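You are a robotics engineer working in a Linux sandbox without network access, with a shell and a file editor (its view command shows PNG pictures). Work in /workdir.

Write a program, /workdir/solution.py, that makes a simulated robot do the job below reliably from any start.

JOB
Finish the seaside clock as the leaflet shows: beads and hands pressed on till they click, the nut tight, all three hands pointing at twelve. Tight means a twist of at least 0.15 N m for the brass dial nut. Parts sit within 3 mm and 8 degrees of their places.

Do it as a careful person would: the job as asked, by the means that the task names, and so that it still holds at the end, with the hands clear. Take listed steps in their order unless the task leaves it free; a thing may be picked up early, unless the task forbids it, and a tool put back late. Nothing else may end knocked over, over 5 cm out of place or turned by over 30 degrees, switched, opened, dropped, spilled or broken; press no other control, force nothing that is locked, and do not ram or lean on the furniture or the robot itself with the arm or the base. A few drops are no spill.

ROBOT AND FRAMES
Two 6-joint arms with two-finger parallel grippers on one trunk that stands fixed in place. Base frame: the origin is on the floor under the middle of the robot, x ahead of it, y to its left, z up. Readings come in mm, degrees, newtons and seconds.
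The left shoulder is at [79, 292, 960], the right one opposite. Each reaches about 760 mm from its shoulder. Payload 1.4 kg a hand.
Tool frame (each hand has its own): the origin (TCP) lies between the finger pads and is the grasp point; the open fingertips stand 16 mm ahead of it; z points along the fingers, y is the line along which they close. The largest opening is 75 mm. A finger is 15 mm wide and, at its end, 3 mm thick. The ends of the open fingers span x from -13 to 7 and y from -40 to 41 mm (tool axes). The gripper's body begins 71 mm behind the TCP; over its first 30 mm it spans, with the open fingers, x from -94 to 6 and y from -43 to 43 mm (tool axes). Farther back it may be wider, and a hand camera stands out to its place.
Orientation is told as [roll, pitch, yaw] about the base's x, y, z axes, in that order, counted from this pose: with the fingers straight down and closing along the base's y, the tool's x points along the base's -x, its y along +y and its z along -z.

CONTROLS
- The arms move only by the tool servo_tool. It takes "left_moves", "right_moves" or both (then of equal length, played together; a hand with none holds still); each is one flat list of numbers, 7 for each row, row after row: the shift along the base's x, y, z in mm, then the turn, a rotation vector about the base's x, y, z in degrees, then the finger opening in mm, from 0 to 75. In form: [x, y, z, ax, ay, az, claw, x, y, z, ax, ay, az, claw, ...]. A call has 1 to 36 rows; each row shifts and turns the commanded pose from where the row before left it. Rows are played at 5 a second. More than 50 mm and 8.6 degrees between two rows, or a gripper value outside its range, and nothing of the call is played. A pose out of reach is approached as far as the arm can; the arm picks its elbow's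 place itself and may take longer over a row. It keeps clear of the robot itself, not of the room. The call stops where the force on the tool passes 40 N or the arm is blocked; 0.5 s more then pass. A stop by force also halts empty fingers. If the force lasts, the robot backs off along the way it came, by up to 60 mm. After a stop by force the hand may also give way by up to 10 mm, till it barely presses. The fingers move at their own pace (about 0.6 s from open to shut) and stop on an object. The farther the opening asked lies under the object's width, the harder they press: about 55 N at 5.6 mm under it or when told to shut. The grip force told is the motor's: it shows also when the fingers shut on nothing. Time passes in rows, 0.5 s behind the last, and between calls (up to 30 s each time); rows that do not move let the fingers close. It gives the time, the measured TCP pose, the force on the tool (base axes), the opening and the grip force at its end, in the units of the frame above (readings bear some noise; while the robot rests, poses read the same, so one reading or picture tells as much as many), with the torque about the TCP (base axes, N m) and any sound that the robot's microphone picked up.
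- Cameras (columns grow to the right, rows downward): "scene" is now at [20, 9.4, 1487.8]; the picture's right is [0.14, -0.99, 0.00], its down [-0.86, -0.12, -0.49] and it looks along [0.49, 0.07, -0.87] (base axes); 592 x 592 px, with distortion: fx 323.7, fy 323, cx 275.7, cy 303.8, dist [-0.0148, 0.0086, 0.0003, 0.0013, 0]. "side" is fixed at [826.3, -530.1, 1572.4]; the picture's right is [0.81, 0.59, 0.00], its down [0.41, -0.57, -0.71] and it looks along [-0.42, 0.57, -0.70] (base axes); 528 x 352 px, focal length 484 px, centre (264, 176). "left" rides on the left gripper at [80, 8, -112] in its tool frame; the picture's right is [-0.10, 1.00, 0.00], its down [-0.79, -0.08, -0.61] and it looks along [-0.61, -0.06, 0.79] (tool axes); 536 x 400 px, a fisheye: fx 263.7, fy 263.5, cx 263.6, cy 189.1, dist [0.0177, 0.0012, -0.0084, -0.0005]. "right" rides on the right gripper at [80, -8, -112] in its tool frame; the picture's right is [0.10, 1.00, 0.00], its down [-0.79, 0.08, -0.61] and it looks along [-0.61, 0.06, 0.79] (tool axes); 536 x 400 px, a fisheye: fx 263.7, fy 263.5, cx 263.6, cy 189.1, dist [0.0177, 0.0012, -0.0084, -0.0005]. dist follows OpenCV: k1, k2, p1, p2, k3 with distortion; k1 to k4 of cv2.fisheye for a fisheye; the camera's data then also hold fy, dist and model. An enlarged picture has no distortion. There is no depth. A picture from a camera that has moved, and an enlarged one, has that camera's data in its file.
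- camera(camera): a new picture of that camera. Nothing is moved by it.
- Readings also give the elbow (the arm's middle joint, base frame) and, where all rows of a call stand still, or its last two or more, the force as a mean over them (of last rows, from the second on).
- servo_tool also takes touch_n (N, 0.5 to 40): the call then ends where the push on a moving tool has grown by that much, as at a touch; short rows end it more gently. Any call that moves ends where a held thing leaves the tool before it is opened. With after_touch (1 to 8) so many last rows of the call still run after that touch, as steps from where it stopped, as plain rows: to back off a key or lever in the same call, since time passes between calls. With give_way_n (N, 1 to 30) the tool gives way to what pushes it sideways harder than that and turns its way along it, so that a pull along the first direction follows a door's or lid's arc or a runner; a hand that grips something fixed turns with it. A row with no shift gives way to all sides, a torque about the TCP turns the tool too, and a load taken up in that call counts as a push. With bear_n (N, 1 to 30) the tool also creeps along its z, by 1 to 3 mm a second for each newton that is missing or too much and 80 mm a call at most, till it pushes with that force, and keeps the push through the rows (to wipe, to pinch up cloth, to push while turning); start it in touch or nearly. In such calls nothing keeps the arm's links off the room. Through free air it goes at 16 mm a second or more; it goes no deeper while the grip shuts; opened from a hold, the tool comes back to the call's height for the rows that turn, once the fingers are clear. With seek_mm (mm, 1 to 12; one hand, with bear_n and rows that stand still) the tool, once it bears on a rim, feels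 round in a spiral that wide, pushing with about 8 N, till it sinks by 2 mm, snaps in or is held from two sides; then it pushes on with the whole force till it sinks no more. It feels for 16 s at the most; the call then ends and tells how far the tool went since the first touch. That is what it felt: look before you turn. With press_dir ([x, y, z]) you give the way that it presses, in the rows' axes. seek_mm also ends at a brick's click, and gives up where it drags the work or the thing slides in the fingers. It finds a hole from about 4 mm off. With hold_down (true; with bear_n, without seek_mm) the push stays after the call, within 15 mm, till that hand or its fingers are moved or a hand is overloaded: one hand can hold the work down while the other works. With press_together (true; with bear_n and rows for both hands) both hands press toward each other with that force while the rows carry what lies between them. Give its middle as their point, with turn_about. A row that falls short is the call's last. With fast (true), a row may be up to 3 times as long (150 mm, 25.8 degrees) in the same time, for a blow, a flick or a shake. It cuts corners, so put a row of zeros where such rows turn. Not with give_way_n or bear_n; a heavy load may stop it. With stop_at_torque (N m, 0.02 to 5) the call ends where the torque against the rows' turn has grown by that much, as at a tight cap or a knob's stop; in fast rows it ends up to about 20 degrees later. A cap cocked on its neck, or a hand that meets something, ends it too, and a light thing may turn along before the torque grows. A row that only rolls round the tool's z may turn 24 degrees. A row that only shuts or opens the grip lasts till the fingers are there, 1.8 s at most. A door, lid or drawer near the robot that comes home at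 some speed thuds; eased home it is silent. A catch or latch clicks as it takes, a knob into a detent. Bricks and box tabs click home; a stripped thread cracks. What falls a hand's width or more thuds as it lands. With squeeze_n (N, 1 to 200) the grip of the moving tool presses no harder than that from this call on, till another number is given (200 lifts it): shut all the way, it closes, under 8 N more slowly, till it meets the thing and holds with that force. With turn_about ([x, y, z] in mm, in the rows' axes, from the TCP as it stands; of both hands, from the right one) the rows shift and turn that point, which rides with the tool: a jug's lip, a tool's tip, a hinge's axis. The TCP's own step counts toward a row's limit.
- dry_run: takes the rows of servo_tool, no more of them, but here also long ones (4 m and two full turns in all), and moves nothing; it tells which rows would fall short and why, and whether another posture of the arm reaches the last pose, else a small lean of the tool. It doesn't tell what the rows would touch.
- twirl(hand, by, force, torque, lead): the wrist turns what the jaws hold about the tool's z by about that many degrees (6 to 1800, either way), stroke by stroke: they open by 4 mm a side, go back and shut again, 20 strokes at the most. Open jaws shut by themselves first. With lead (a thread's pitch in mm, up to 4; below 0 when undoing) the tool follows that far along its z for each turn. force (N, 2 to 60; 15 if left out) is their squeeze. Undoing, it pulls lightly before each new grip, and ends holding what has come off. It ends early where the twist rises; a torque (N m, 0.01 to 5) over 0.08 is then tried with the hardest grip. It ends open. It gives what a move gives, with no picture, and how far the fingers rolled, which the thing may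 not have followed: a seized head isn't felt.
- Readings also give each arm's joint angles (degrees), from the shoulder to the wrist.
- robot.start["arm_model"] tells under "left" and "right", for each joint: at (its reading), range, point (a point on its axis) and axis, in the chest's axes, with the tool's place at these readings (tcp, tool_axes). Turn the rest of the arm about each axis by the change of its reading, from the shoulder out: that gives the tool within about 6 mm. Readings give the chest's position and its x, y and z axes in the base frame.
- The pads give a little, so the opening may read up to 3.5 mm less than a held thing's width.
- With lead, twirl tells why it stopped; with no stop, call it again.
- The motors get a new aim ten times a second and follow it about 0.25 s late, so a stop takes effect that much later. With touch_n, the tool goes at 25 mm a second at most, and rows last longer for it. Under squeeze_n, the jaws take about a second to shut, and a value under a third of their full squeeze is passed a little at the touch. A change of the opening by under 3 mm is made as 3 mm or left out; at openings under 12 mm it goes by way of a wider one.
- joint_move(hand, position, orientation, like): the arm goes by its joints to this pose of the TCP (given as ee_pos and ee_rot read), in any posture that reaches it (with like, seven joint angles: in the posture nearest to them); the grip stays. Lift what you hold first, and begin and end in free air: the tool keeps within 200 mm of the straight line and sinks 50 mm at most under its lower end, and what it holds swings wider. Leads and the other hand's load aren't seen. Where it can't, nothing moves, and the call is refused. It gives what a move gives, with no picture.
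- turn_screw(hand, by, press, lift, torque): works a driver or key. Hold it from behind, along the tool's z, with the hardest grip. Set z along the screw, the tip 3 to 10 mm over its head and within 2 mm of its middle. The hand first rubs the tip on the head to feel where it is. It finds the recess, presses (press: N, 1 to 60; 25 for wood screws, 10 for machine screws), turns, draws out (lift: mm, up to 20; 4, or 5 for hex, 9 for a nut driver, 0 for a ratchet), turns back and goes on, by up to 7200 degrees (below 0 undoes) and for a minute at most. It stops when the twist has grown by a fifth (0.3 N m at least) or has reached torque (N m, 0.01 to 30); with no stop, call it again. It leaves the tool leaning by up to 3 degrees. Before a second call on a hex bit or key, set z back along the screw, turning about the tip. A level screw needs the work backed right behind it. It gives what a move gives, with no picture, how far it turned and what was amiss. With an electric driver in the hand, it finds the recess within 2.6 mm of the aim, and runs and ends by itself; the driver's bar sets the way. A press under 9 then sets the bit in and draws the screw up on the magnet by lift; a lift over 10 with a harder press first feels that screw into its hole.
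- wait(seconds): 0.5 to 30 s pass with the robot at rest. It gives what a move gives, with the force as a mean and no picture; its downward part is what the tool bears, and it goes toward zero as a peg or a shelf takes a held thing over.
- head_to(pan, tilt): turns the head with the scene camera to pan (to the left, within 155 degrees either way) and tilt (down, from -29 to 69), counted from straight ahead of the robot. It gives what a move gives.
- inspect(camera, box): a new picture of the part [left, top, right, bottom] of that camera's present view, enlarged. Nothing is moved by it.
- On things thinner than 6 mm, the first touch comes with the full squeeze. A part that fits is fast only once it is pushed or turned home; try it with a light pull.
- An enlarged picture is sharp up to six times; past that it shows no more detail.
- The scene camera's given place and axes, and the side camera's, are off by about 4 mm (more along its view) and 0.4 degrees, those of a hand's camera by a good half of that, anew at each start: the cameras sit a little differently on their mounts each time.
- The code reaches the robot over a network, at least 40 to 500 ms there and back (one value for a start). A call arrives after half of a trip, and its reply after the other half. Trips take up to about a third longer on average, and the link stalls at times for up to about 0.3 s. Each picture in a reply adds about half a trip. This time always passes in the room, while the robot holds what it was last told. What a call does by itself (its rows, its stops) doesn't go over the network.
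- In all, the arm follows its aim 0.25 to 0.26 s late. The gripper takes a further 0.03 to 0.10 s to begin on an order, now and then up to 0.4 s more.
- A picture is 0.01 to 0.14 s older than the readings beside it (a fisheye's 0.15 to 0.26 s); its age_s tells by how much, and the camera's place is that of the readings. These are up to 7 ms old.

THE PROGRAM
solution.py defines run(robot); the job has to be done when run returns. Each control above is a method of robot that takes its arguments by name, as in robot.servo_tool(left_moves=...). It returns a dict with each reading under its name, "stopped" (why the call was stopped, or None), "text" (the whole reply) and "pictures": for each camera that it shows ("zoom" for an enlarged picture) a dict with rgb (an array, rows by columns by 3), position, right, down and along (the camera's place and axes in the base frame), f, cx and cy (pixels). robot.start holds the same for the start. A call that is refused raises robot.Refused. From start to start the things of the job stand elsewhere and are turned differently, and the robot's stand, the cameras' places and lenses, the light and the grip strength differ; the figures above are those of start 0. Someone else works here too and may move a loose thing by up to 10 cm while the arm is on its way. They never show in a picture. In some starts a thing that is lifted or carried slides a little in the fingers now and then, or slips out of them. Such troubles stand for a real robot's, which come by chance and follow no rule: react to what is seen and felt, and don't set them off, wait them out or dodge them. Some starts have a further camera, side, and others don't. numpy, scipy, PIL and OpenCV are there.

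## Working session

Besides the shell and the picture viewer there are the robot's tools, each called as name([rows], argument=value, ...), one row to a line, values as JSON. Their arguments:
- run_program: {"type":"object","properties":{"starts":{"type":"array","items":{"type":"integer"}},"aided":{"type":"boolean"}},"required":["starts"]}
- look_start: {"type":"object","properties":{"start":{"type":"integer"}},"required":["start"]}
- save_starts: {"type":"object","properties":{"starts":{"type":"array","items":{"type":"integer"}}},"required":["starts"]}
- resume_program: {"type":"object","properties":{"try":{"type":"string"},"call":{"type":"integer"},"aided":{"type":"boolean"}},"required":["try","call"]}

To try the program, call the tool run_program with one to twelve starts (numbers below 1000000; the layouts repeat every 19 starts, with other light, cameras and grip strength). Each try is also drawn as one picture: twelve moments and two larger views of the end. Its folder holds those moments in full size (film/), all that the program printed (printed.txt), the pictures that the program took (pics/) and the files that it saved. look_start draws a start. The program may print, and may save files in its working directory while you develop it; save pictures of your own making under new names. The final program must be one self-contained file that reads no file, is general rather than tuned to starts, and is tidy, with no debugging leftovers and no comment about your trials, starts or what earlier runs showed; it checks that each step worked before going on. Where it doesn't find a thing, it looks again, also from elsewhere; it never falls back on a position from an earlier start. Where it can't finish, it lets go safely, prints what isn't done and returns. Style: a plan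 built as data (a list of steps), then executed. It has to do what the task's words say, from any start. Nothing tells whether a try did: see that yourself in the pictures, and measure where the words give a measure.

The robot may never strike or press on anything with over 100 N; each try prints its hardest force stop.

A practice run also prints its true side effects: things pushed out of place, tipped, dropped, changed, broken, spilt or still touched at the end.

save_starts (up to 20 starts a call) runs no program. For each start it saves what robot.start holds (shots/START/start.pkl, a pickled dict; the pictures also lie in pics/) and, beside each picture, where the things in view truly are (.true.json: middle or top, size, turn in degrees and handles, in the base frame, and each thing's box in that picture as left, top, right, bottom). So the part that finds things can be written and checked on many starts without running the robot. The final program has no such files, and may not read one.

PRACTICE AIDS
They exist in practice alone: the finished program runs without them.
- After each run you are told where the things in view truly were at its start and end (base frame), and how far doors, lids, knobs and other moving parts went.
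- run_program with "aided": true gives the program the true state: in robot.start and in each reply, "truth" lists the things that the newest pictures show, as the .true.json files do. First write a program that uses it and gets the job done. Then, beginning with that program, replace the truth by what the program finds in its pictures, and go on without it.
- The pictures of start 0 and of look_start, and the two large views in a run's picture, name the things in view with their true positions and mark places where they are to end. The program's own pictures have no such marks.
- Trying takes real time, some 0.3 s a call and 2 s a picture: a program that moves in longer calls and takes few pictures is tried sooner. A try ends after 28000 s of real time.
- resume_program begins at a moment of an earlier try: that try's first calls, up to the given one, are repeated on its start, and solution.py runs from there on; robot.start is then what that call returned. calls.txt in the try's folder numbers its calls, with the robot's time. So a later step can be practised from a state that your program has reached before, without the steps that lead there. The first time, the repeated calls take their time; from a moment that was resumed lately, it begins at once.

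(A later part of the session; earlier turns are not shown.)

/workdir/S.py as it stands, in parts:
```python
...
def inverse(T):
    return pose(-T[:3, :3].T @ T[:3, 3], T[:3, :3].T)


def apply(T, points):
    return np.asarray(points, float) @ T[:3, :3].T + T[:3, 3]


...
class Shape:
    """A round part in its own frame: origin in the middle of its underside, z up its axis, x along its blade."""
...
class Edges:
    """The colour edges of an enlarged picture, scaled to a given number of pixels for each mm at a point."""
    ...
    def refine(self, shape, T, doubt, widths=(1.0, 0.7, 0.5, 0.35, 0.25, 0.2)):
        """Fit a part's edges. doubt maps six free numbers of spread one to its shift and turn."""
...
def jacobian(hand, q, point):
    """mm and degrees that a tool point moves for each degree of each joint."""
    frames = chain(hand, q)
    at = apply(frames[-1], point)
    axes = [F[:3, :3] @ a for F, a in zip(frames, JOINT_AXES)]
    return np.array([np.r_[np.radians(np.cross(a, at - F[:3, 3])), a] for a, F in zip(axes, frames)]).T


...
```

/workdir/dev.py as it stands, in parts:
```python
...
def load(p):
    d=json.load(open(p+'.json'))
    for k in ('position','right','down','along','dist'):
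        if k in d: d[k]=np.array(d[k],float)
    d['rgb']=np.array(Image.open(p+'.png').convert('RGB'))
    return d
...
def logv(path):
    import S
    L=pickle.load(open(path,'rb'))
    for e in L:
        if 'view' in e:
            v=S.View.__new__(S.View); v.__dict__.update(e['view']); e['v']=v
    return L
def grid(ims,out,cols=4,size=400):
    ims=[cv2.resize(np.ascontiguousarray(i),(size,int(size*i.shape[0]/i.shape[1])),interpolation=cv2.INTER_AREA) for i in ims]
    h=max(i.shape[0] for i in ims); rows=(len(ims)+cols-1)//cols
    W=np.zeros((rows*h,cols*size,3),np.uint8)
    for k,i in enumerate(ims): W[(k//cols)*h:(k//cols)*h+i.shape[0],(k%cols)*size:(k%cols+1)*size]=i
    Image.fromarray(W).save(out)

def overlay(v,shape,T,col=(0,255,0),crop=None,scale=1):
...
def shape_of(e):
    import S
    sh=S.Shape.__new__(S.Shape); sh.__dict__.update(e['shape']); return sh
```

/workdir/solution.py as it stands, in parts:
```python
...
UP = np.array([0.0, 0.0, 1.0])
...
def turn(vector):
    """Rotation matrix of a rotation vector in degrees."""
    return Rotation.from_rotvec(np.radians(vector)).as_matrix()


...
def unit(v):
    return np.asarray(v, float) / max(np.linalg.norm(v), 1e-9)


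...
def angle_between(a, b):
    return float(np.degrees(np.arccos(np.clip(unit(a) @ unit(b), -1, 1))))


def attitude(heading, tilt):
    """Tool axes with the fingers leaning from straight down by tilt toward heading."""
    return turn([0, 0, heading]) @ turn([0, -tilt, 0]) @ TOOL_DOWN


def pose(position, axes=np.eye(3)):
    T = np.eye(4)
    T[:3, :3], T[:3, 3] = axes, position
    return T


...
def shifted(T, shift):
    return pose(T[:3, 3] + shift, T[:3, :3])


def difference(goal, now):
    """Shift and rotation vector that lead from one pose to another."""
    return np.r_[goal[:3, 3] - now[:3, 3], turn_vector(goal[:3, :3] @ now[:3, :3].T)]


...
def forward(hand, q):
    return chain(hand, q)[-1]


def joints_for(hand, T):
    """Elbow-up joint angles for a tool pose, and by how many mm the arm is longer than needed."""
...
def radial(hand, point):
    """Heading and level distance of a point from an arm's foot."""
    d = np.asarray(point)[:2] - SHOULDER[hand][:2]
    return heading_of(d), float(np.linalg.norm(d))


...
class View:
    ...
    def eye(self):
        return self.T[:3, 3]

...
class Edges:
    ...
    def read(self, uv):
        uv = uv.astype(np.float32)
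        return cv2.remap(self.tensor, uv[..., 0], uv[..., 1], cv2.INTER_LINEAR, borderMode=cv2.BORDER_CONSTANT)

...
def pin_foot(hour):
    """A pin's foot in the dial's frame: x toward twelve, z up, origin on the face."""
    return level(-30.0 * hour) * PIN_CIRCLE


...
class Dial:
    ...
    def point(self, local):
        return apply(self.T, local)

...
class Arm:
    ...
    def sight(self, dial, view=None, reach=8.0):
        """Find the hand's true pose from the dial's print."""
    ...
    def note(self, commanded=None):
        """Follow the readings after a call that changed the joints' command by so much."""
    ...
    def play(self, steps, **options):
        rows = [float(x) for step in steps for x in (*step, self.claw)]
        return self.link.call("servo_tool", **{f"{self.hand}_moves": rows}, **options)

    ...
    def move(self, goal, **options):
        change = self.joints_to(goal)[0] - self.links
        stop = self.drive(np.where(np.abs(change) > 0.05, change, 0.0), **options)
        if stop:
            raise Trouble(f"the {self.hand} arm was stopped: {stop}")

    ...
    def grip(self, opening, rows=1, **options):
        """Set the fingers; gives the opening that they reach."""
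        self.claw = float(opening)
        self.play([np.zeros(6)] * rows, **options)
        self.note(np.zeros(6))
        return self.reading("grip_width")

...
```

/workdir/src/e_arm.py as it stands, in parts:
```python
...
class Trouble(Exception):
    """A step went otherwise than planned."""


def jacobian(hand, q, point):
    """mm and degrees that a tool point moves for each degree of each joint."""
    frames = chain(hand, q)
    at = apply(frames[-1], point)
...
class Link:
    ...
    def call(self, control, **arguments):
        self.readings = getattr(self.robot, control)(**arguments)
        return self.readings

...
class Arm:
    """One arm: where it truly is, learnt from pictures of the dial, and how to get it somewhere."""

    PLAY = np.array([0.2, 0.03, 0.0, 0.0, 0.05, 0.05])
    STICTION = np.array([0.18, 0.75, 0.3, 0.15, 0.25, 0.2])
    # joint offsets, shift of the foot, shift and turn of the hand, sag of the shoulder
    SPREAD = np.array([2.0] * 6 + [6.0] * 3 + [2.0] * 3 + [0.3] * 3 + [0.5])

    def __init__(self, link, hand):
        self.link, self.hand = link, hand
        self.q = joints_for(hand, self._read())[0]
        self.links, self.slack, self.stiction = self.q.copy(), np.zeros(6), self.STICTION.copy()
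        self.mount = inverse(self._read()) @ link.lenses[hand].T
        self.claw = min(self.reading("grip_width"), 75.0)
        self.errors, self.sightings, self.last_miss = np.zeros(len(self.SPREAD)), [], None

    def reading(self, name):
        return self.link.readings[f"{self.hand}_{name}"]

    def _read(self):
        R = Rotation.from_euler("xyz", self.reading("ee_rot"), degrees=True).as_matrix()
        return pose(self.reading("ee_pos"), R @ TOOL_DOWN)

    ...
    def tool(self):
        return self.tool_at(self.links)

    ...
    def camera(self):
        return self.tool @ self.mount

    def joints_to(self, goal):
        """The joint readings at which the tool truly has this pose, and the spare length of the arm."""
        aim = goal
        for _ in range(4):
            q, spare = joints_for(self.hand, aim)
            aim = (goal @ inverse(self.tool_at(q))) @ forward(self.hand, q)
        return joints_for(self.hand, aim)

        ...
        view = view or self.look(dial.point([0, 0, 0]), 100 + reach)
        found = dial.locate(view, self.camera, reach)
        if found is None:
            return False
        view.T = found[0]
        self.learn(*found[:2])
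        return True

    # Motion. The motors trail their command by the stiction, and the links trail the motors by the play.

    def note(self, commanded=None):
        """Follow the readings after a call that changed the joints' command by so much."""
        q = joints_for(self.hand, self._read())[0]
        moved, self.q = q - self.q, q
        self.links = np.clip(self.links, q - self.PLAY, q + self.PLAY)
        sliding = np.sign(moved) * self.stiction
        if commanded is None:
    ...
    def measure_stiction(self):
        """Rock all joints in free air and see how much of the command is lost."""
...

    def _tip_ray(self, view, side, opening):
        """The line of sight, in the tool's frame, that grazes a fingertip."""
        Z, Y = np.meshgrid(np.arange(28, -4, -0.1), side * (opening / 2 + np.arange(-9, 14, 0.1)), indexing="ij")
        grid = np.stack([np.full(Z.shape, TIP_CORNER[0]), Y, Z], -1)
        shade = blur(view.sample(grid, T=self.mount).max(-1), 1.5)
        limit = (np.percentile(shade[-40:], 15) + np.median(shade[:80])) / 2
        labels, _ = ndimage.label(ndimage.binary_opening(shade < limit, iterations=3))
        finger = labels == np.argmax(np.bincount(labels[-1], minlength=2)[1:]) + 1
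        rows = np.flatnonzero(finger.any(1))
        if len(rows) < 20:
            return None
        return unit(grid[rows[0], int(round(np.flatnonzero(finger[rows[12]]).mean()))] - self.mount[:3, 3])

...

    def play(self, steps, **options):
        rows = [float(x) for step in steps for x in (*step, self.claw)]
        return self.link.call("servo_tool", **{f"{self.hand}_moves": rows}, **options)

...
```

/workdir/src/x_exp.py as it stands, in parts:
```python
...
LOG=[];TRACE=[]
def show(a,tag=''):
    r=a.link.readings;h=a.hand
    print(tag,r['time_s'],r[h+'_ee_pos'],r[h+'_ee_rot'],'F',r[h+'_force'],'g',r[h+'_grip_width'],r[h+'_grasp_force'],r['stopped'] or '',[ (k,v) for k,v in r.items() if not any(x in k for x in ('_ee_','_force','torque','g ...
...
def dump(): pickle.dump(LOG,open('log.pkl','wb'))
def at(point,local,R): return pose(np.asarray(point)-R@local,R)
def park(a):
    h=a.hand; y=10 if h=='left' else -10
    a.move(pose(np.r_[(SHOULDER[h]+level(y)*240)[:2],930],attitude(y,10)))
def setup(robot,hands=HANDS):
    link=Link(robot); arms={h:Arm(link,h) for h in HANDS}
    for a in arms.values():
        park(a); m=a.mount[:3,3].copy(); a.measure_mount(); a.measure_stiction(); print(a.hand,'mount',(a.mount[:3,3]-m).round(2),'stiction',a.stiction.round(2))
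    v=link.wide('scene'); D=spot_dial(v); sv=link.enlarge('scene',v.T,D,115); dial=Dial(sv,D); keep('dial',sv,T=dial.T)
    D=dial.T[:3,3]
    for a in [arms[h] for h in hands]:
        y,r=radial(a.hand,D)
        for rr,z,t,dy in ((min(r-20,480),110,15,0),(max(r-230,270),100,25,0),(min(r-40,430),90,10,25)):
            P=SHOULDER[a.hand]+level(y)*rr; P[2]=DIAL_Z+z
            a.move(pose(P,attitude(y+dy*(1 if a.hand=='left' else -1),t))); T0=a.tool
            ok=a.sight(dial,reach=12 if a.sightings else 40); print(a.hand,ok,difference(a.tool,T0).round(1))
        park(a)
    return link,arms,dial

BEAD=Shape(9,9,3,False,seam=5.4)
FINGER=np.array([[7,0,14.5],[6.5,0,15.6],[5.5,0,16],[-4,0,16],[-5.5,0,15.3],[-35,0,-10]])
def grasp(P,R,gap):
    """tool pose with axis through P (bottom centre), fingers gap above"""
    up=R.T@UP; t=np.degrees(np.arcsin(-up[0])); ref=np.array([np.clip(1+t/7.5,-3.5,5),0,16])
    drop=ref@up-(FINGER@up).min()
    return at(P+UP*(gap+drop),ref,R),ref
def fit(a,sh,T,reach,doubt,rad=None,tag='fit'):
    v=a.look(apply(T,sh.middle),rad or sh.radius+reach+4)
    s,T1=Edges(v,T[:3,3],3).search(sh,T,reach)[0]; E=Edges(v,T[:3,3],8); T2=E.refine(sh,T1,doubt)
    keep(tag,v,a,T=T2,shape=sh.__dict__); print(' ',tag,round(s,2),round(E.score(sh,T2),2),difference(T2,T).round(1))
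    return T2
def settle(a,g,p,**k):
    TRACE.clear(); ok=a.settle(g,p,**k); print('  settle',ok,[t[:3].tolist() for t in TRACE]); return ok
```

```bash
cd /workdir && cat > t1.py <<'EOF'
from dev import *; from S import *
np.set_printoptions(suppress=True,precision=2,linewidth=200)
L=pickle.load(open('runs/006_start0/log.pkl','rb'))
for t in (15,32):
    es=[e for e in L if e['t']==t]
    lag=np.radians([e['c']-e['q'] for e in es]); tau=[]
    for e in es:
        J=jacobian('left',e['q'],np.zeros(3)); J[:3]=np.degrees(J[:3])/1000
        tau.append(-J.T@e['F'])
    tau=np.array(tau)
    for j in range(6):
        k=np.polyfit(lag[:,j],tau[:,j],1); print(t,j,k,np.corrcoef(lag[:,j],tau[:,j])[0,1].round(2),tau[:,j].std().round(2),np.degrees(lag[:,j].std()).round(2))
L=logv('runs/008_start0/log.pkl'); es=[e for e in L if 'shape' in e]
class M(Shape):
    def edges(s,T,eye,count=48):
        P,W=Shape.edges(s,T,eye,count); l=apply(s.Ti,P); k=(np.abs(l[:,1])<s.half)|(l[:,2]>17.5+0.3*np.abs(l[:,0]))
        return P[k],W[k]
for b in range(4):
    for k,e in enumerate(es[6*b+1:6*b+5]):
        out=[]
        for half in (99,7.7):
            sh=M(9,9,3,False,seam=5.4); sh.Ti=inverse(e['tool']); sh.half=half
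            T=e['T']; E=Edges(e['v'],T[:3,3],8)
            for it in range(2): T=E.refine(sh,T,np.diag([5,5,5,4,4,.01]) if k else np.diag([5,5,5,.3,.3,.01]))
            H=sh.Ti@T; out+=[H[:3,3],round(np.degrees(np.arctan2(H[0,2],-H[2,2])),1)]
        print(b,e['tag'],*out)
EOF
python t1.py
```

```text
15 0 [24.02  0.04] 0.19 0.25 0.11
15 1 [-1.04 -0.13] -0.02 0.43 0.46
15 2 [134.2   -0.75] 0.52 1.07 0.24
15 3 [63.93 -0.38] 0.28 0.75 0.19
15 4 [8.08 0.01] 0.24 0.11 0.18
15 5 [ 2.65 -0.03] 0.13 0.04 0.13
32 0 [36.83  0.08] 0.27 0.29 0.12
32 1 [-1.22 -0.21] -0.02 0.88 0.62
32 2 [41.98 -1.22] 0.21 1.58 0.46
32 3 [41.85  0.62] 0.19 1.27 0.33
32 4 [-1.35  0.02] -0.05 0.09 0.19
32 5 [ 5.27 -0.02] 0.36 0.04 0.17
0 fit [ 4.94  1.14 18.9 ] -19.0 [ 5.53  1.21 17.9 ] -19.2
0 held [ 1.14  0.46 23.99] -18.2 [ 1.16  0.41 23.99] -18.3
0 held [ 1.34  0.49 23.72] -18.4 [ 1.28  0.46 23.84] -18.4
0 pressed [ 1.81  0.53 22.29] -16.2 [ 2.53  0.4  21.09] -16.4
1 fit [ 5.86  0.66 17.27] -19.1 [ 6.52  0.7  16.15] -19.2
1 held [ 2.19  0.38 22.48] -18.4 [ 2.35  0.31 22.24] -18.5
1 held [ 2.19  0.42 22.46] -18.3 [ 2.4   0.34 22.16] -18.5
1 pressed [ 3.19  0.22 19.71] -15.1 [ 3.92  0.24 18.5 ] -15.2
2 fit [ 7.6  -0.17 15.79] -28.9 [ 8.3  -0.13 14.5 ] -29.0
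2 held [ 6.19  0.25 18.05] -26.8 [ 5.8   0.04 18.54] -26.4
2 held [ 5.25  0.47 20.47] -29.4 [ 4.78  0.42 21.2 ] -29.2
2 pressed [ 5.49  0.56 20.27] -31.7 [ 5.16  0.34 20.81] -31.7
3 fit [ 2.38  2.47 16.96] -9.1 [ 2.42  2.48 16.87] -9.2
3 held [-0.4   0.5  21.48] -8.3 [ 0.06  0.41 20.77] -8.6
3 held [ 0.39  0.59 19.81] -7.3 [ 0.83  0.51 19.14] -7.5
3 pressed [-0.08  0.59 20.29] -5.4 [ 0.05  0.51 20.15] -5.7
```

```bash
cd /workdir && cat > t2.py <<'EOF'
from dev import *; from S import *
L=logv('runs/008_start0/log.pkl'); es=[e for e in L if 'shape' in e]
ims=[]
for k in (7,8,10):
    e=es[k]; ims.append(overlay(e['v'],shape_of(e),e['T'],crop=1.25,scale=2))
grid(ims,'pics/g.png',3,530)
EOF
python t2.py
```

```text
(no output)
```

View /workdir/pics/g.png

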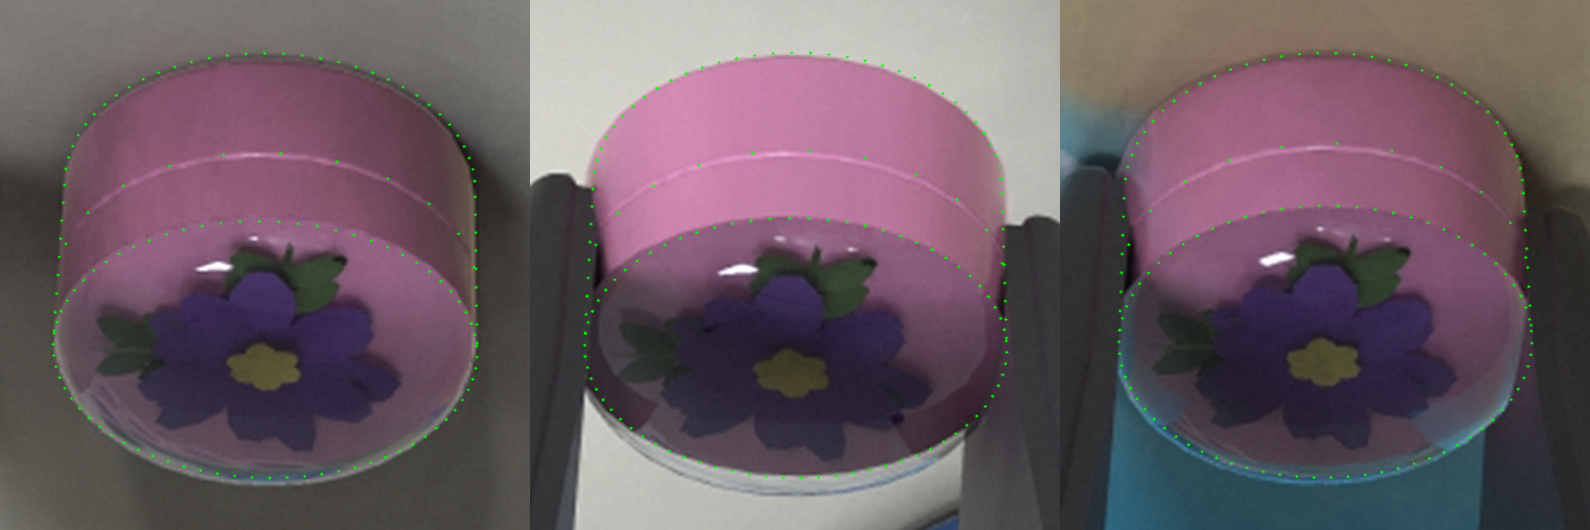

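```bash
cd /workdir && cat src/[a-e]_*.py src/x_exp.py > solution.py && cat >> solution.py <<'EOF'
def run(robot):
  try:
    link,arms,dial=setup(robot,['left']); D=dial.T[:3,3]
    a=arms['left']; rng=np.random.default_rng(0); a.grip(0,rows=2)
    for P,t in ((dial.point([-35,35,0]),25),(np.array([530,215,751.]),25),):
        y,r=radial('left',P); R=attitude(y,t); g,ref=grasp(P,R,0)
        a.move(shifted(g,[0,0,60])); a.move(shifted(g,[0,0,8])); a.sight(dial); a.move(shifted(g,[0,0,-4]),speed=3)
        c=a.q.copy()+0; c0=c.copy(); q0=a.q.copy()
        def low(): return (apply(a.tool,FINGER)[:,2].min()-P[2]).round(2)
        print('touch',low(),a.sight(dial),low())
        K=np.array([80,80,80,20,10,10.])
        seq=[np.r_[0,0,-F] for F in (3,6,9,12,16,20)]+([np.r_[rng.normal(0,2.5,2),-rng.uniform(12,24)] for k in range(24)]+[np.r_[0,0,-26],np.r_[0,0,-30]] if P[2]<760 else [])+[np.r_[0,0,-10],np.zeros(3)]
        for F in seq:
            J=np.degrees(jacobian('left',a.q,ref)[:3])/1000
            new=a.q+np.degrees(J.T@F/K)
            n=4; ps=[forward('left',c+(new-c)*k/n) for k in range(n+1)]
            r=a.play([difference(y_,x_) for x_,y_ in zip(ps,ps[1:])]+[np.zeros(6)]*4); c=new; a.note()
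            LOG.append(dict(c=c.copy(),q=a.q.copy(),F=np.r_[r['left_mean force'],r['left_wrist_torque']],P=P))
            print(F.round(1),r['left_mean force'],(apply(a.tool,ref)-P).round(1),(c-a.q).round(1),r['stopped'] or '',[k for k in r if 'reach' in k] or '')
            if r['stopped']: break
            if P[2]>760 and F[2] in(-6,-20): print('   ',low(),a.sight(dial),low())
        a.move(shifted(a.tool,[0,0,60])); show(a)
    park(a)
  finally: dump()
EOF
```

```text
(no output)
```

run_program(starts=[0], aided=true)

```text
start 0: the program ran to its end; ended at 170 s after 95 calls; force stops 0; side effects: none; picture: runs/009_start0/film.png
truly, at the start (base frame, mm): white dial collar middle [273.0, 404.0, 761.0], turned -82.0 degrees; red flower bead middle [407.0, -160.0, 757.0], turned -82.0 degrees; pink flower bead middle [355.0, -27.0, 757.0], turned -65.0 degrees; white flower bead middle [456.0, -44.0, 757.0], turned -82.0 degrees; yellow flower bead middle [302.0, -253.0, 746.0], turned 39.0 degrees; white flower bead middle [392.0, -53.0, 757.0], turned -82.0 degrees; pink flower bead middle [505.0, -87.0, 757.0], turned -175.0 degrees; yellow flower bead middle [522.0, -8.0, 757.0], turned 152.0 degrees; pink flower bead middle [385.0, -119.0, 757.0], turned 171.0 degrees; white flower bead middle [319.0, -129.0, 757.0], turned -80.0 degrees; yellow flower bead middle [286.0, -76.0, 757.0], turned 147.0 degrees; white flower bead middle [451.0, -212.0, 746.0], turned 70.0 degrees; pink flower bead middle [385.0, 0.0, 757.0], turned -82.0 degrees; brass dial nut middle [257.0, 253.0, 755.0], turned 163.0 degrees; hour hand middle [382.0, 444.0, 762.0], turned -82.0 degrees; minute hand middle [402.0, 381.0, 762.0], turned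 -82.0 degrees
truly, at the end (base frame, mm): white dial collar middle [273.0, 404.0, 761.0], turned -82.0 degrees; red flower bead middle [407.0, -160.0, 757.0], turned -82.0 degrees; pink flower bead middle [356.0, -27.0, 757.0], turned -65.0 degrees; white flower bead middle [457.0, -44.0, 757.0], turned -82.0 degrees; yellow flower bead middle [302.0, -253.0, 746.0], turned 39.0 degrees; white flower bead middle [392.0, -53.0, 757.0], turned -82.0 degrees; pink flower bead middle [505.0, -87.0, 757.0], turned -175.0 degrees; yellow flower bead middle [522.0, -8.0, 757.0], turned 152.0 degrees; pink flower bead middle [385.0, -119.0, 757.0], turned 171.0 degrees; white flower bead middle [319.0, -129.0, 757.0], turned -80.0 degrees; yellow flower bead middle [287.0, -76.0, 757.0], turned 147.0 degrees; white flower bead middle [451.0, -212.0, 746.0], turned 70.0 degrees; pink flower bead middle [385.0, 0.0, 757.0], turned -82.0 degrees; brass dial nut middle [258.0, 253.0, 755.0], turned 163.0 degrees; hour hand middle [383.0, 444.0, 762.0], turned -82.0 degrees; minute hand middle [402.0, 381.0, 762.0], turned -82.0 degrees
3] [-0.4  6.9  5.2  3.4 -0.3  0.3]  
[  3.3   2.4 -18.5] [-7.57, -2.31, 22.23] [-0.8  0.7 -4.2] [ 0.8  5.7  3.1  1.2  3.5 -0.8]  
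[ -3.2  -1.6 -12. ] [-1.66, 0.68, 16.79] [-1.3 -0.8 -3.5] [-0.3  4.5  3.2  4.3 -1.2  0.6]  
[ -5.8  -0.5 -20.8] [-0.76, 0.47, 26.18] [-6.3 -0.2 -7.8] [-0.6  7.3  5.5  7.7 -0.7  0.4]  
[ -1.8  -1.4 -18.5] [-2.38, 1.36, 23.52] [-2.  -0.9 -5.3] [-0.6  6.4  4.3  4.9 -0.9  0.5]  
[  1.    2.6 -12.3] [-6.64, -1.35, 16.34] [-0.7  0.3 -3.2] [ 0.6  4.1  2.7  1.5  2.9 -0.6]  
[  3.4  -1.7 -19.8] [-5.01, 0.7, 21.76] [-0.7 -0.4 -3.8] [-0.2  5.7  3.1  1.  -0.   0.2]  
[  2.3   0.2 -24. ] [-5.31, -1.06, 27.0] [-1.   0.2 -5.2] [ 0.1  7.2  4.7  2.3  1.4 -0.2]  
[ -2.3  -1.1 -19.8] [-2.24, 0.19, 25.52] [-3.5 -0.2 -6.4] [-0.4  6.5  5.   4.  -0.5  0.3]  
[ -2.5  -0.5 -13.6] [-1.34, -0.03, 19.25] [-1.4 -0.5 -4. ] [-0.3  5.1  3.4  4.2 -0.5  0.2]  
[  1.4   0.5 -15.7] [-3.49, -0.84, 19.19] [-0.5  0.  -3.4] [ 0.1  4.9  2.9  1.8  1.2 -0.2]  
[ -1.6  -0.3 -23.2] [-1.56, -0.43, 26.74] [-4.1  0.9 -7.1] [-0.2  7.5  5.   4.8  0.3  0.3]  
[  3.7  -3.1 -15.9] [-7.39, 1.79, 19.86] [-0.5 -1.6 -3.9] [-0.6  4.7  2.4 -0.4 -1.4  0.5]  
[  3.4   2.  -16.7] [-6.56, -1.84, 20.0] [-0.1 -0.1 -3.3] [ 0.5  4.9  2.8  0.2  2.9 -0.6]  
[ -0.8   3.6 -19.5] [-2.7, -3.31, 23.5] [-0.9  1.  -4.7] [ 1.2  6.4  4.4  4.   4.1 -1. ]  
[  4.5   3.3 -21.4] [-7.38, -3.69, 25.25] [ 0.1  1.6 -4.5] [ 1.3  6.3  3.5  0.3  5.  -1.1]  
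[ -3.   -0.  -12.7] [-0.66, -0.68, 18.49] [-0.7  0.8 -4. ] [ 0.   4.7  3.5  3.8  0.2 -0.1]  
[ -3.2   1.  -17.4] [-2.13, -1.15, 22.14] [-1.5  1.  -4.9] [ 0.1  6.   4.6  4.9  1.  -0.1]  
[  1.7  -3.  -12.6] [-6.3, 2.24, 15.84] [-0.3 -1.7 -3.1] [-0.6  4.   2.   0.4 -1.6  0.6]  
[ -1.1  -2.9 -13.1] [-2.16, 2.27, 16.42] [-0.6 -2.4 -3.1] [-1.   4.1  3.2  1.9 -2.5  0.9]  
[ -1.2   0.8 -20.1] [-0.82, -0.53, 23.73] [-1.9 -0.2 -5.7] [-0.1  6.4  4.4  3.8  0.9 -0.2]  
[  4.    3.3 -16.4] [-6.94, -3.6, 19.27] [ 0.6  0.9 -3.3] [ 1.1  4.8  3.1 -0.8  4.5 -1.1]  
[ -5.5   0.1 -23.1] [0.67, -0.85, 26.42] [-5.7  1.4 -9. ] [-0.1  8.   5.6  7.   0.2  0.3]  
[  0   0 -26] [-4.17, -0.49, 28.78] [ -5.5   1.4 -12.1] [ 0.   8.   5.   3.7  0.9 -0.1]  
[  0   0 -30] [-3.9, -0.76, 33.39] [ -5.7   1.8 -13.6] [-0.   9.4  6.   3.5  1.  -0.1]  
[  0   0 -10] [-5.48, -0.02, 16.25] [-0.1  0.4 -3.4] [ 0.   4.3  2.4  0.8  0.6 -0. ]  
[0. 0. 0.] [-0.81, -0.29, 5.05] [ 1.1 -0.1 -0. ] [ 0.   0.3  0.3 -0.4  0.1 -0. ]  
 166.7 [530.5, 214.6, 815.2] [-1.8, -20.9, -14.1] F [-1.8, -0.1, -1.8] g 0.0 41.9
```

```bash
cd /workdir && head -30 runs/009_start0/printed.txt; cat > t1.py <<'EOF'
from dev import *; from S import *
np.set_printoptions(suppress=True,precision=2,linewidth=200)
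L=[e for e in pickle.load(open('runs/009_start0/log.pkl','rb')) if 'c' in e and e['P'][2]<760]
lag=np.radians([e['c']-e['q'] for e in L]); tau=[]
for e in L:
    J=jacobian('left',e['q'],np.zeros(3)); J[:3]=np.degrees(J[:3])/1000
    tau.append(-J.T@e['F'])
tau=np.array(tau)
for j in range(6):
    k=np.polyfit(lag[:,j],tau[:,j],1); print(j,k,np.corrcoef(lag[:,j],tau[:,j])[0,1].round(2),(tau[:,j]-np.polyval(k,lag[:,j])).std().round(2))
EOF
python t1.py
```

```text
left mount [ 1.27  1.1  -0.8 ] stiction [0.08 0.34 0.39 0.28 0.39 0.4 ]
right mount [ 4.21  0.07 -1.6 ] stiction [0.21 0.33 0.44 0.29 0.18 0.22]
left True [-1.2  5.6 -2.1  3.5  1.6  0.1]
left True [ 0.9  1.2 -3.4  0.1 -0.   0.3]
left True [ 0.3 -0.   2.  -0.1 -0.   0.1]
touch -0.36 True 0.15
[ 0  0 -3] [-2.12, 0.34, 10.96] [-0.1 -0.8  0.2] [-0.2  0.6  0.5  0.7  0.5 -0.1]  
[ 0  0 -6] [-2.12, 0.43, 14.08] [-0.3 -0.9 -0.2] [-0.1  1.3  1.   1.4  0.6  0. ]  
    -0.8 True 0.12
[ 0  0 -9] [-3.57, 0.69, 16.46] [-0.5 -0.6  0.1] [-0.2  2.1  1.4  2.1  0.7 -0.3]  
[  0   0 -12] [-3.24, 0.93, 19.26] [-0.7 -0.7 -0.3] [-0.2  2.7  1.9  2.9  1.1 -0.1]  
[  0   0 -16] [-4.48, 0.8, 25.9] [-0.7 -0.3 -1.3] [-0.2  3.5  2.5  4.1  1.2 -0.3]  
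[  0   0 -20] [-4.3, 0.68, 28.13] [-2.9  0.7 -4.7] [-0.2  4.1  3.   5.   1.7 -0.4]  
    -5.25 False -5.25
[  0   0 -10] [-6.06, 1.29, 21.76] [-0.4 -0.3 -0.9] [-0.1  3.   1.6  2.4  1.  -0.2]  
[0. 0. 0.] [-3.09, 0.81, 9.11] [ 0.8 -1.1  1.3] [-0.3  0.3  0.1 -0.1  0.7 -0.1]  
 76.8 [363.0, 179.8, 841.9] [-5.8, -27.1, -18.2] F [0.7, -0.4, -1.9] g 0.0 42.4  
touch 0.24 True 0.47
[ 0  0 -3] [-0.18, -0.54, 6.66] [ 0.5 -1.   0.1] [-0.   0.8  0.7  0.6  0.1  0.2]  
[ 0  0 -6] [-0.67, -0.66, 9.39] [ 0.  -0.9 -0.4] [-0.   1.9  1.3  1.1  0.2 -0. ]  
[ 0  0 -9] [-3.41, -0.22, 12.22] [-0.6 -0.9 -1.4] [-0.1  2.8  1.9  1.8  0.5  0.1]  
[  0   0 -12] [-3.41, -0.16, 15.26] [-0.6 -0.8 -2.2] [ 0.   3.8  2.5  2.5  0.4 -0.1]  
[  0   0 -16] [-2.39, -0.6, 19.86] [-0.8 -0.5 -3.4] [ 0.   5.1  3.3  3.2  0.5 -0.2]  
[  0   0 -20] [-4.69, 0.22, 23.94] [-1.5 -0.4 -4.6] [-0.   6.4  4.2  3.9  0.7 -0.2]  
[  0.3  -0.3 -12.5] [-5.6, 0.21, 17.32] [-0.7 -0.4 -3.3] [-0.   4.2  2.6  2.   0.3  0.2]  
[  0.3  -1.3 -23. ] [-4.97, 1.11, 26.63] [-1.6 -0.6 -5.3] [-0.4  6.9  5.2  3.4 -0.3  0.3]  
[  3.3   2.4 -18.5] [-7.57, -2.31, 22.23] [-0.8  0.7 -4.2] [ 0.8  5.7  3.1  1.2  3.5 -0.8]  
[ -3.2  -1.6 -12. ] [-1.66, 0.68, 16.79] [-1.3 -0.8 -3.5] [-0.3  4.5  3.2  4.3 -1.2  0.6]  
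[ -5.8  -0.5 -20.8] [-0.76, 0.47, 26.18] [-6.3 -0.2 -7.8] [-0.6  7.3  5.5  7.7 -0.7  0.4]  
[ -1.8  -1.4 -18.5] [-2.38, 1.36, 23.52] [-2.  -0.9 -5.3] [-0.6  6.4  4.3  4.9 -0.9  0.5]  
0 [81.32  0.43] 0.98 0.16
1 [80.28  1.06] 0.99 0.4
2 [66.56 -0.09] 0.95 0.53
3 [14.81 -0.51] 0.89 0.27
4 [9.39 0.13] 0.99 0.05
5 [ 9.63 -0.11] 0.93 0.03
```

```bash
cd /workdir && python - <<'EOF'
s=open('src/e_arm.py').read()
s=s.replace("    STICTION = np.array([0.18, 0.75, 0.3, 0.15, 0.25, 0.2])\n","""    STICTION = np.array([0.18, 0.7, 0.3, 0.18, 0.25, 0.25])
    JITTER = np.array([0.1, 0.12, 0.14, 0.15, 0.1, 0.1])
    STIFFNESS = np.array([80.0, 80.0, 80.0, 10.0, 10.0, 10.0])
""")
s=s.replace("self.links, self.slack, self.stiction = self.q.copy(), np.zeros(6), self.STICTION.copy()","self.links, self.lead, self.stiction = self.q.copy(), np.zeros(6), self.STICTION.copy()")
a=s.index('    # Motion. The motors'); b=s.index('    def _tip_ray(')
s=s[:a]+s[b:]
a=s.index('    def play(')
s=s[:a]+'''    # Motion. The command leads the motors by their stiction or load, and the motors lead the links by their play.

    def follow(self):
        """Take in the newest readings; gives how far the motors went."""
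        q = joints_for(self.hand, self._read())[0]
        moved, self.q = q - self.q, q
        self.links = np.clip(self.links, q - self.PLAY, q + self.PLAY)
        return moved

    def _send(self, legs, speed, rest=1, **options):
        """Change the joints' command leg by leg; the last leg is a straight line of the tool."""
        command, steps = self.q + self.lead, []
        for leg in legs:
            first, command = forward(self.hand, command), command + leg
            whole = difference(forward(self.hand, command), first)
            count = int(np.ceil(max(np.linalg.norm(whole[:3]) / speed, np.linalg.norm(whole[3:]) / 6.0, 1e-3)))
            steps += [whole / count] * count
        steps += [np.zeros(6)] * rest
        self.lead = self.lead + np.sum(legs, 0)
        for k in range(0, len(steps), 36):
            rows = [float(x) for step in steps[k:k + 36] for x in (*step, self.claw)]
            reply = self.link.call("servo_tool", **{f"{self.hand}_moves": rows}, **options)
            self.lead = self.lead - self.follow()
            stop = reply["stopped"] or next((key for key in reply if "out of reach" in key), None)
            if stop:
                self.lead = np.zeros(6)
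                raise Stopped(f"the {self.hand} arm was stopped: {stop}")

    def drive(self, change, speed=30.0, touching=False, **options):
        """Turn the links by so much, and keep the other joints still."""
        way = np.sign(change)
        play = way * self.PLAY - (self.q - self.links)
        way_of_motor = np.where(way == 0, np.sign(play) * (np.abs(play) > 0.12), way)
        take_up = play * (way_of_motor != 0) + way_of_motor * self.stiction - self.lead
        reversed_ = way_of_motor * self.lead < -0.3 * self.stiction
        self._send([take_up + change] if np.abs(change).max() < 3 else [take_up, change], speed, **options)
        if touching:
            return
        excess = (self.lead - way_of_motor * self.stiction) * (way_of_motor != 0)
        if np.abs(change).max() > 5:
            self.lead = np.clip(self.lead - excess, -self.stiction, self.stiction)
        else:
            wider = np.clip(self.stiction + 0.25 * way_of_motor * excess * (reversed_ | (way_of_motor * excess > 0)),
                            0.5 * self.STICTION, 2.0 * self.STICTION)
            self.lead = self.lead - 0.6 * excess + way_of_motor * (wider - self.stiction)
            self.stiction = wider

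    def move(self, goal, **options):
        change = self.joints_to(goal)[0] - self.links
        self.drive(np.where(np.abs(change) > 0.1, change, 0.0), **options)

    def sinking(self, point):
        """How a tool point moves for each mm that the shoulder alone lowers it, and the degrees that this takes."""
        way = jacobian(self.hand, self.links, point)[:3, 1]
        return way / -way[2], 1 / -way[2]

    def settle(self, goal, point, within=0.4, height=0.6, slant=-UP, tries=10):
        """Bring a tool point near its place in the goal pose, stirring as few joints as will do."""
        W = np.diag(1 / np.array([within, within, height, 1.5, 1.5, 1.5]))
        W[:2, 2] = slant[:2] / within
        for attempt in range(tries + 1):
            now = self.tool
            miss = W @ np.r_[apply(goal, point) - apply(now, point), difference(goal, now)[3:]]
            TRACE.append((miss / np.diag(W)).round(2))
            if max(np.hypot(*miss[:2]), abs(miss[2]), np.linalg.norm(miss[3:])) < 1 + 0.05 * attempt:
                return True
            if attempt == tries:
                return False
            J, best = W @ jacobian(self.hand, self.links, point), (np.inf,)
            for mask in range(1, 64):
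                used = [j for j in range(6) if mask >> j & 1]
                change = np.zeros(6)
                change[used] = np.linalg.solve(J[:, used].T @ J[:, used] + 0.1 * np.eye(len(used)), J[:, used].T @ miss)
                doubt = (change != 0) * (self.JITTER + 0.1 * self.stiction + 0.5 * self.PLAY)
                cost = np.sum((miss - J @ change) ** 2) + np.sum((J * doubt) ** 2)
                if cost < best[0]:
                    best = cost, change
            self.drive(best[1], speed=10.0)

    def sink(self, point, depth):
        """Lower a tool point with the shoulder alone, onto whatever lies under it."""
        self.drive(np.eye(6)[1] * self.sinking(point)[1] * depth, speed=2.5, touching=True)

    def press(self, point, force, rest=2):
        """Push straight down at a tool point that already bears on something; no force lets the arm go slack."""
        levers = np.degrees(jacobian(self.hand, self.links, point)[2]) / 1000
        lead = np.degrees(-levers * force / self.STIFFNESS)
        lead += np.sign(lead) * self.stiction * (np.abs(lead) > 0.1)
        self._send([lead - self.lead], 15.0, rest)

    def grip(self, opening, rows=1, **options):
        """Set the fingers; gives the opening that they reach."""
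        self.claw = float(opening)
        self._send([], 1.0, rows, **options)
        return self.reading("grip_width")
'''
s=s.replace('''    """A step went otherwise than planned."""
''','''    """A step went otherwise than planned."""


class Stopped(Trouble):
    """The robot ended a move early."""
''')
open('src/e_arm.py','w').write(s)
s=open('src/x_exp.py').read()
s=s.replace(" a.measure_stiction();","")
s=s.replace("print('  settle',ok,[t[:3].tolist() for t in TRACE])","print('  settle',ok,' '.join('%.1f,%.1f,%.1f'%tuple(t[:3]) for t in TRACE))")
s+='''
def in_hand(a,sh,held,los=0.2,tag='held'):
    T=a.tool@held; d=unit(T[:3,3]-a.camera[:3,3]); M=np.zeros((6,6)); M[:3,:3]=3*(np.eye(3)-np.outer(d,d))+los*np.outer(d,d); M[3:,3:]=np.diag([4,4,.01])
    B=fit(a,sh,T,4,M,tag=tag); return inverse(a.tool)@B
'''
open('src/x_exp.py','w').write(s)
EOF
cat src/[a-e]_*.py src/x_exp.py > solution.py && cat >> solution.py <<'EOF'
def run(robot):
  try:
    link,arms,dial=setup(robot,['right']); D=dial.T[:3,3]
    a=arms['right']
    T=robot.camera(camera='scene')['truth']
    beads=sorted([t for t in T if 'bead' in t['name'] and t['tilt']==0],key=lambda t:np.linalg.norm(t['centre']-D))
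    for t,hour in zip(beads,(6,4,3,5,2)):
        pin=dial.point(pin_foot(hour)); yp,rp=radial('right',pin); tilt={6:20,4:20,3:30,5:10,2:30}[hour]
        P=np.array([*t['centre'][:2],t['foot_top_z'][0]],float); y,r=radial('right',P); R=attitude(y,tilt)
        print('---',t['name'],hour,round(rp),round(r),tilt)
        g,ref=grasp(P,R,2.5); a.claw=30
        a.move(shifted(g,[0,0,70])); a.move(shifted(g,[0,0,22])); a.sight(dial)
        B=fit(a,BEAD,pose(P),12,np.diag([5,5,.7,.3,.3,.01]))
        g,ref=grasp(B[:3,3],R,2.5); a.move(shifted(g,[0,0,1]),speed=10); settle(a,g,ref,within=1,height=.8,tries=6)
        B=fit(a,BEAD,B,3,np.diag([3,3,.4,.3,.3,.01]))
        print('  grip',a.grip(0,rows=2),a.reading('grasp_force'))
        held=inverse(a.tool)@B
        a.move(shifted(a.tool,[0,0,55]))
        held=in_hand(a,BEAD,held); print('  held',held[:3,3].round(1),held[:3,2].round(2))
        def over(dz,sl=-UP):
            R0=attitude(yp,tilt); ax=R0@held[:3,2]; R1=turn(unit(np.cross(ax,UP))*angle_between(ax,UP))@R0
            return at(pin+UP*5-sl*dz,held[:3,3],R1)
        def sight(): T0=a.tool; ok=a.sight(dial); print('  sight',ok,difference(a.tool,T0).round(1))
        def where(tag): r=link.readings; print('  ',tag,(apply(a.tool,held[:3,3])-pin).round(2),r.get('right_mean force',r['right_force']),[(k,v) for k,v in r.items() if 'sound' in k or 'hear' in k] or '')
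        a.move(over(30)); a.move(over(10),speed=10); sight()
        held=in_hand(a,BEAD,held); p=held[:3,3]; sl=a.sinking(p)[0]
        for k in range(3):
            settle(a,over(3,sl),p,within=1,height=1,slant=sl); sight()
            settle(a,over(3,sl),p,within=.4,height=1.2,slant=sl); where('hover')
            a.sink(p,7); where('sunk')
            a.press(p,4); where(4)
            if (apply(a.tool,p)-pin)[2]<3.8: break
            a.press(p,0); a.move(over(5,sl))
        for F in (8,12,16,20,25):
            a.press(p,F); where(F)
            if F==25: print(link.readings['text'][-300:])
        a.press(p,0); where(0); sight(); held=in_hand(a,BEAD,held); where('seen')
        a.grip(26,rows=2); where('open')
        a.move(shifted(a.tool,[0,0,20]),speed=10); sight()
        B=fit(a,BEAD,pose(pin),6,np.diag([.2,.2,3,1,1,.01]),tag='after')
        a.move(shifted(a.tool,[0,0,30]))
    park(a); print(a.stiction)
  finally: dump()
EOF
```

```text
(no output)
```

run_program(starts=[0], aided=true)

```text
start 0: the program ran to its end; ended at 318 s after 235 calls; force stops 0; side effects: none; picture: runs/010_start0/film.png
truly, at the start (base frame, mm): white dial collar middle [273.0, 404.0, 761.0], turned -82.0 degrees; red flower bead middle [407.0, -160.0, 757.0], turned -82.0 degrees; pink flower bead middle [355.0, -27.0, 757.0], turned -65.0 degrees; white flower bead middle [456.0, -44.0, 757.0], turned -82.0 degrees; yellow flower bead middle [302.0, -253.0, 746.0], turned 39.0 degrees; white flower bead middle [392.0, -53.0, 757.0], turned -82.0 degrees; pink flower bead middle [505.0, -87.0, 757.0], turned -175.0 degrees; yellow flower bead middle [522.0, -8.0, 757.0], turned 152.0 degrees; pink flower bead middle [385.0, -119.0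, 757.0], turned 171.0 degrees; white flower bead middle [319.0, -129.0, 757.0], turned -80.0 degrees; yellow flower bead middle [286.0, -76.0, 757.0], turned 147.0 degrees; white flower bead middle [451.0, -212.0, 746.0], turned 70.0 degrees; pink flower bead middle [385.0, 0.0, 757.0], turned -82.0 degrees; brass dial nut middle [257.0, 253.0, 755.0], turned 163.0 degrees; hour hand middle [382.0, 444.0, 762.0], turned -82.0 degrees; minute hand middle [402.0, 381.0, 762.0], turned -82.0 degrees
truly, at the end (base frame, mm): white dial collar middle [273.0, 404.0, 761.0], turned -82.0 degrees; red flower bead middle [407.0, -160.0, 757.0], turned -82.0 degrees; pink flower bead middle [385.0, 79.0, 779.0], turned -58.0 degrees; white flower bead middle [353.0, 103.0, 779.0], turned -61.0 degrees; yellow flower bead middle [302.0, -253.0, 746.0], turned 39.0 degrees; white flower bead middle [461.0, 90.0, 779.0], turned -71.0 degrees; pink flower bead middle [505.0, -87.0, 757.0], turned -175.0 degrees; yellow flower bead middle [424.0, 74.0, 779.0], turned 162.0 degrees; pink flower bead middle [385.0, -119.0, 757.0], turned 171.0 degrees; white flower bead middle [319.0, -129.0, 757.0], turned -80.0 degrees; yellow flower bead middle [286.0, -76.0, 757.0], turned 147.0 degrees; white flower bead middle [451.0, -212.0, 746.0], turned 70.0 degrees; pink flower bead middle [337.0, 139.0, 779.0], turned -68.0 degrees; brass dial nut middle [257.0, 253.0, 755.0], turned 163.0 degrees; hour hand middle [382.0, 444.0, 762.0], turned -82.0 degrees; minute hand middle [402.0, 381.0, 762.0], turned -82.0 degrees
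49] 
t_joint angles: [53.1, 59.2, 0.0, 58.8, 51.4, 87.8, 0.2]
right_elbow: [207.9, -103.1, 1094.9]
right joints allow a turn about the tool's z of: [120.0, -120.0]
chest position: [-0.4, -0.1, 960.0]
chest axes: [[1.0, 0.0, 0.0003], [0.0, 1.0, 0.0001], [-0.0003, -0.0001, 1.0]]
head pan, tilt: [8.1, 60.6]
   0 [ 0.61 -0.4   0.83] [-3.43, -4.88, -0.96] 
  sight True [-0.3  0.6  0.4  0.1  0.   0. ]
  held 0.48 0.61 [ 0.1  0.2  0.3 -0.6  0.5 -0. ]
   seen [0.36 0.49 1.56] [-3.43, -4.88, -0.96] 
   open [0.28 0.43 1.56] [-1.02, -1.33, -0.08] 
  sight True [ 0.1 -0.5 -0.6 -0.2  0.   0. ]
  after 0.76 0.86 [ 0.1 -0.4 -0.5  0.5 -0.5 -0. ]
--- white flower bead 2 559 414 30
  fit 0.6 0.67 [-0.5  0.1 -1.9  0.1 -0.2  0. ]
  settle True -1.3,0.1,0.1 1.1,-0.2,0.6 -0.1,0.2,0.3
  fit 0.41 0.56 [ 0.2  0.2  0.1  0.1 -0.1  0. ]
  grip 16.6 55.1
  held 0.51 0.4 [ 0.4  0.1  0.8 -0.3  0.5 -0. ]
  held [ 7.5 -0.  17.5] [-0.51 -0.   -0.86]
  sight True [-0.1  0.4  0.9  0.1  0.1  0.4]
  held 0.49 0.55 [ 0.3  0.3  0.3  1.8 -1.7 -0. ]
  settle True 3.4,3.8,-7.0 1.1,1.2,1.4 -1.0,-0.8,-0.2 1.0,0.8,0.8 -0.5,-0.9,-0.5 -0.6,-0.6,-0.6 0.9,1.0,-0.3 -1.0,-0.9,-2.5 -0.4,-0.2,-1.1 0.4,0.5,-0.6
  sight True [ 0.3 -0.1  0.3 -0.  -0.   0. ]
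  settle False 0.1,0.7,-0.8 -0.6,-0.6,-2.1 0.3,-0.1,-0.9 -0.9,-0.7,-1.0 -0.6,-0.8,-1.6 -0.3,-0.3,-0.9 -0.3,-0.3,-1.1 -0.5,-0.6,-1.8 -0.2,-0.3,-1.0 -0.2,-0.4,-1.2 -0.2,-0.4,-1.2
   hover [1.18 1.3  9.21] [-3.0, -3.5, -0.8] 
   sunk [0.37 0.68 3.04] [0.6, 0.6, 2.0] 
   4 [-0.43 -0.45 -0.02] [-2.66, -2.16, 4.37] 
   8 [-0.55 -1.   -2.18] [-3.06, -2.44, 9.06] [('heard', 'snap')]
   12 [-1.33 -1.76 -3.12] [-2.26, -2.19, 13.21] 
   16 [-2.67 -2.91 -4.75] [-2.27, -2.02, 17.07] 
   20 [-4.4  -4.08 -6.57] [-1.11, -0.89, 20.9] 
   25 [ -6.33  -6.57 -12.15] [-0.66, -0.74, 25.37] 
_joint angles: [43.6, 58.0, 0.0, 65.4, 30.5, 88.1, -0.6]
right_elbow: [236.8, -132.0, 1100.0]
right joints allow a turn about the tool's z of: [120.0, -120.0]
chest position: [-0.5, -0.1, 960.0]
chest axes: [[1.0, 0.0, 0.0004], [0.0, 1.0, 0.0001], [-0.0004, -0.0001, 1.0]]
head pan, tilt: [8.1, 60.6]
   0 [ 0.04 -0.04 -1.23] [-5.19, -5.24, 1.78] 
  sight True [ 0.2 -0.   0.8  0.2 -0.  -0.2]
  held 0.46 0.53 [ 0.2  0.4  0.5  1.5 -0.5  0. ]
   seen [0.47 0.38 0.05] [-5.19, -5.24, 1.78] 
   open [-0.03 -0.11 -0.16] [-4.54, -4.89, 2.05] 
  sight True [-0.3 -0.4 -1.4 -0.2  0.1  0.1]
  after 0.63 0.66 [ 0.2 -0.2 -0.1 -0.5 -0.7  0. ]
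[0.15126328 0.88041082 0.30630709 0.36       0.16776646 0.32626358]
```

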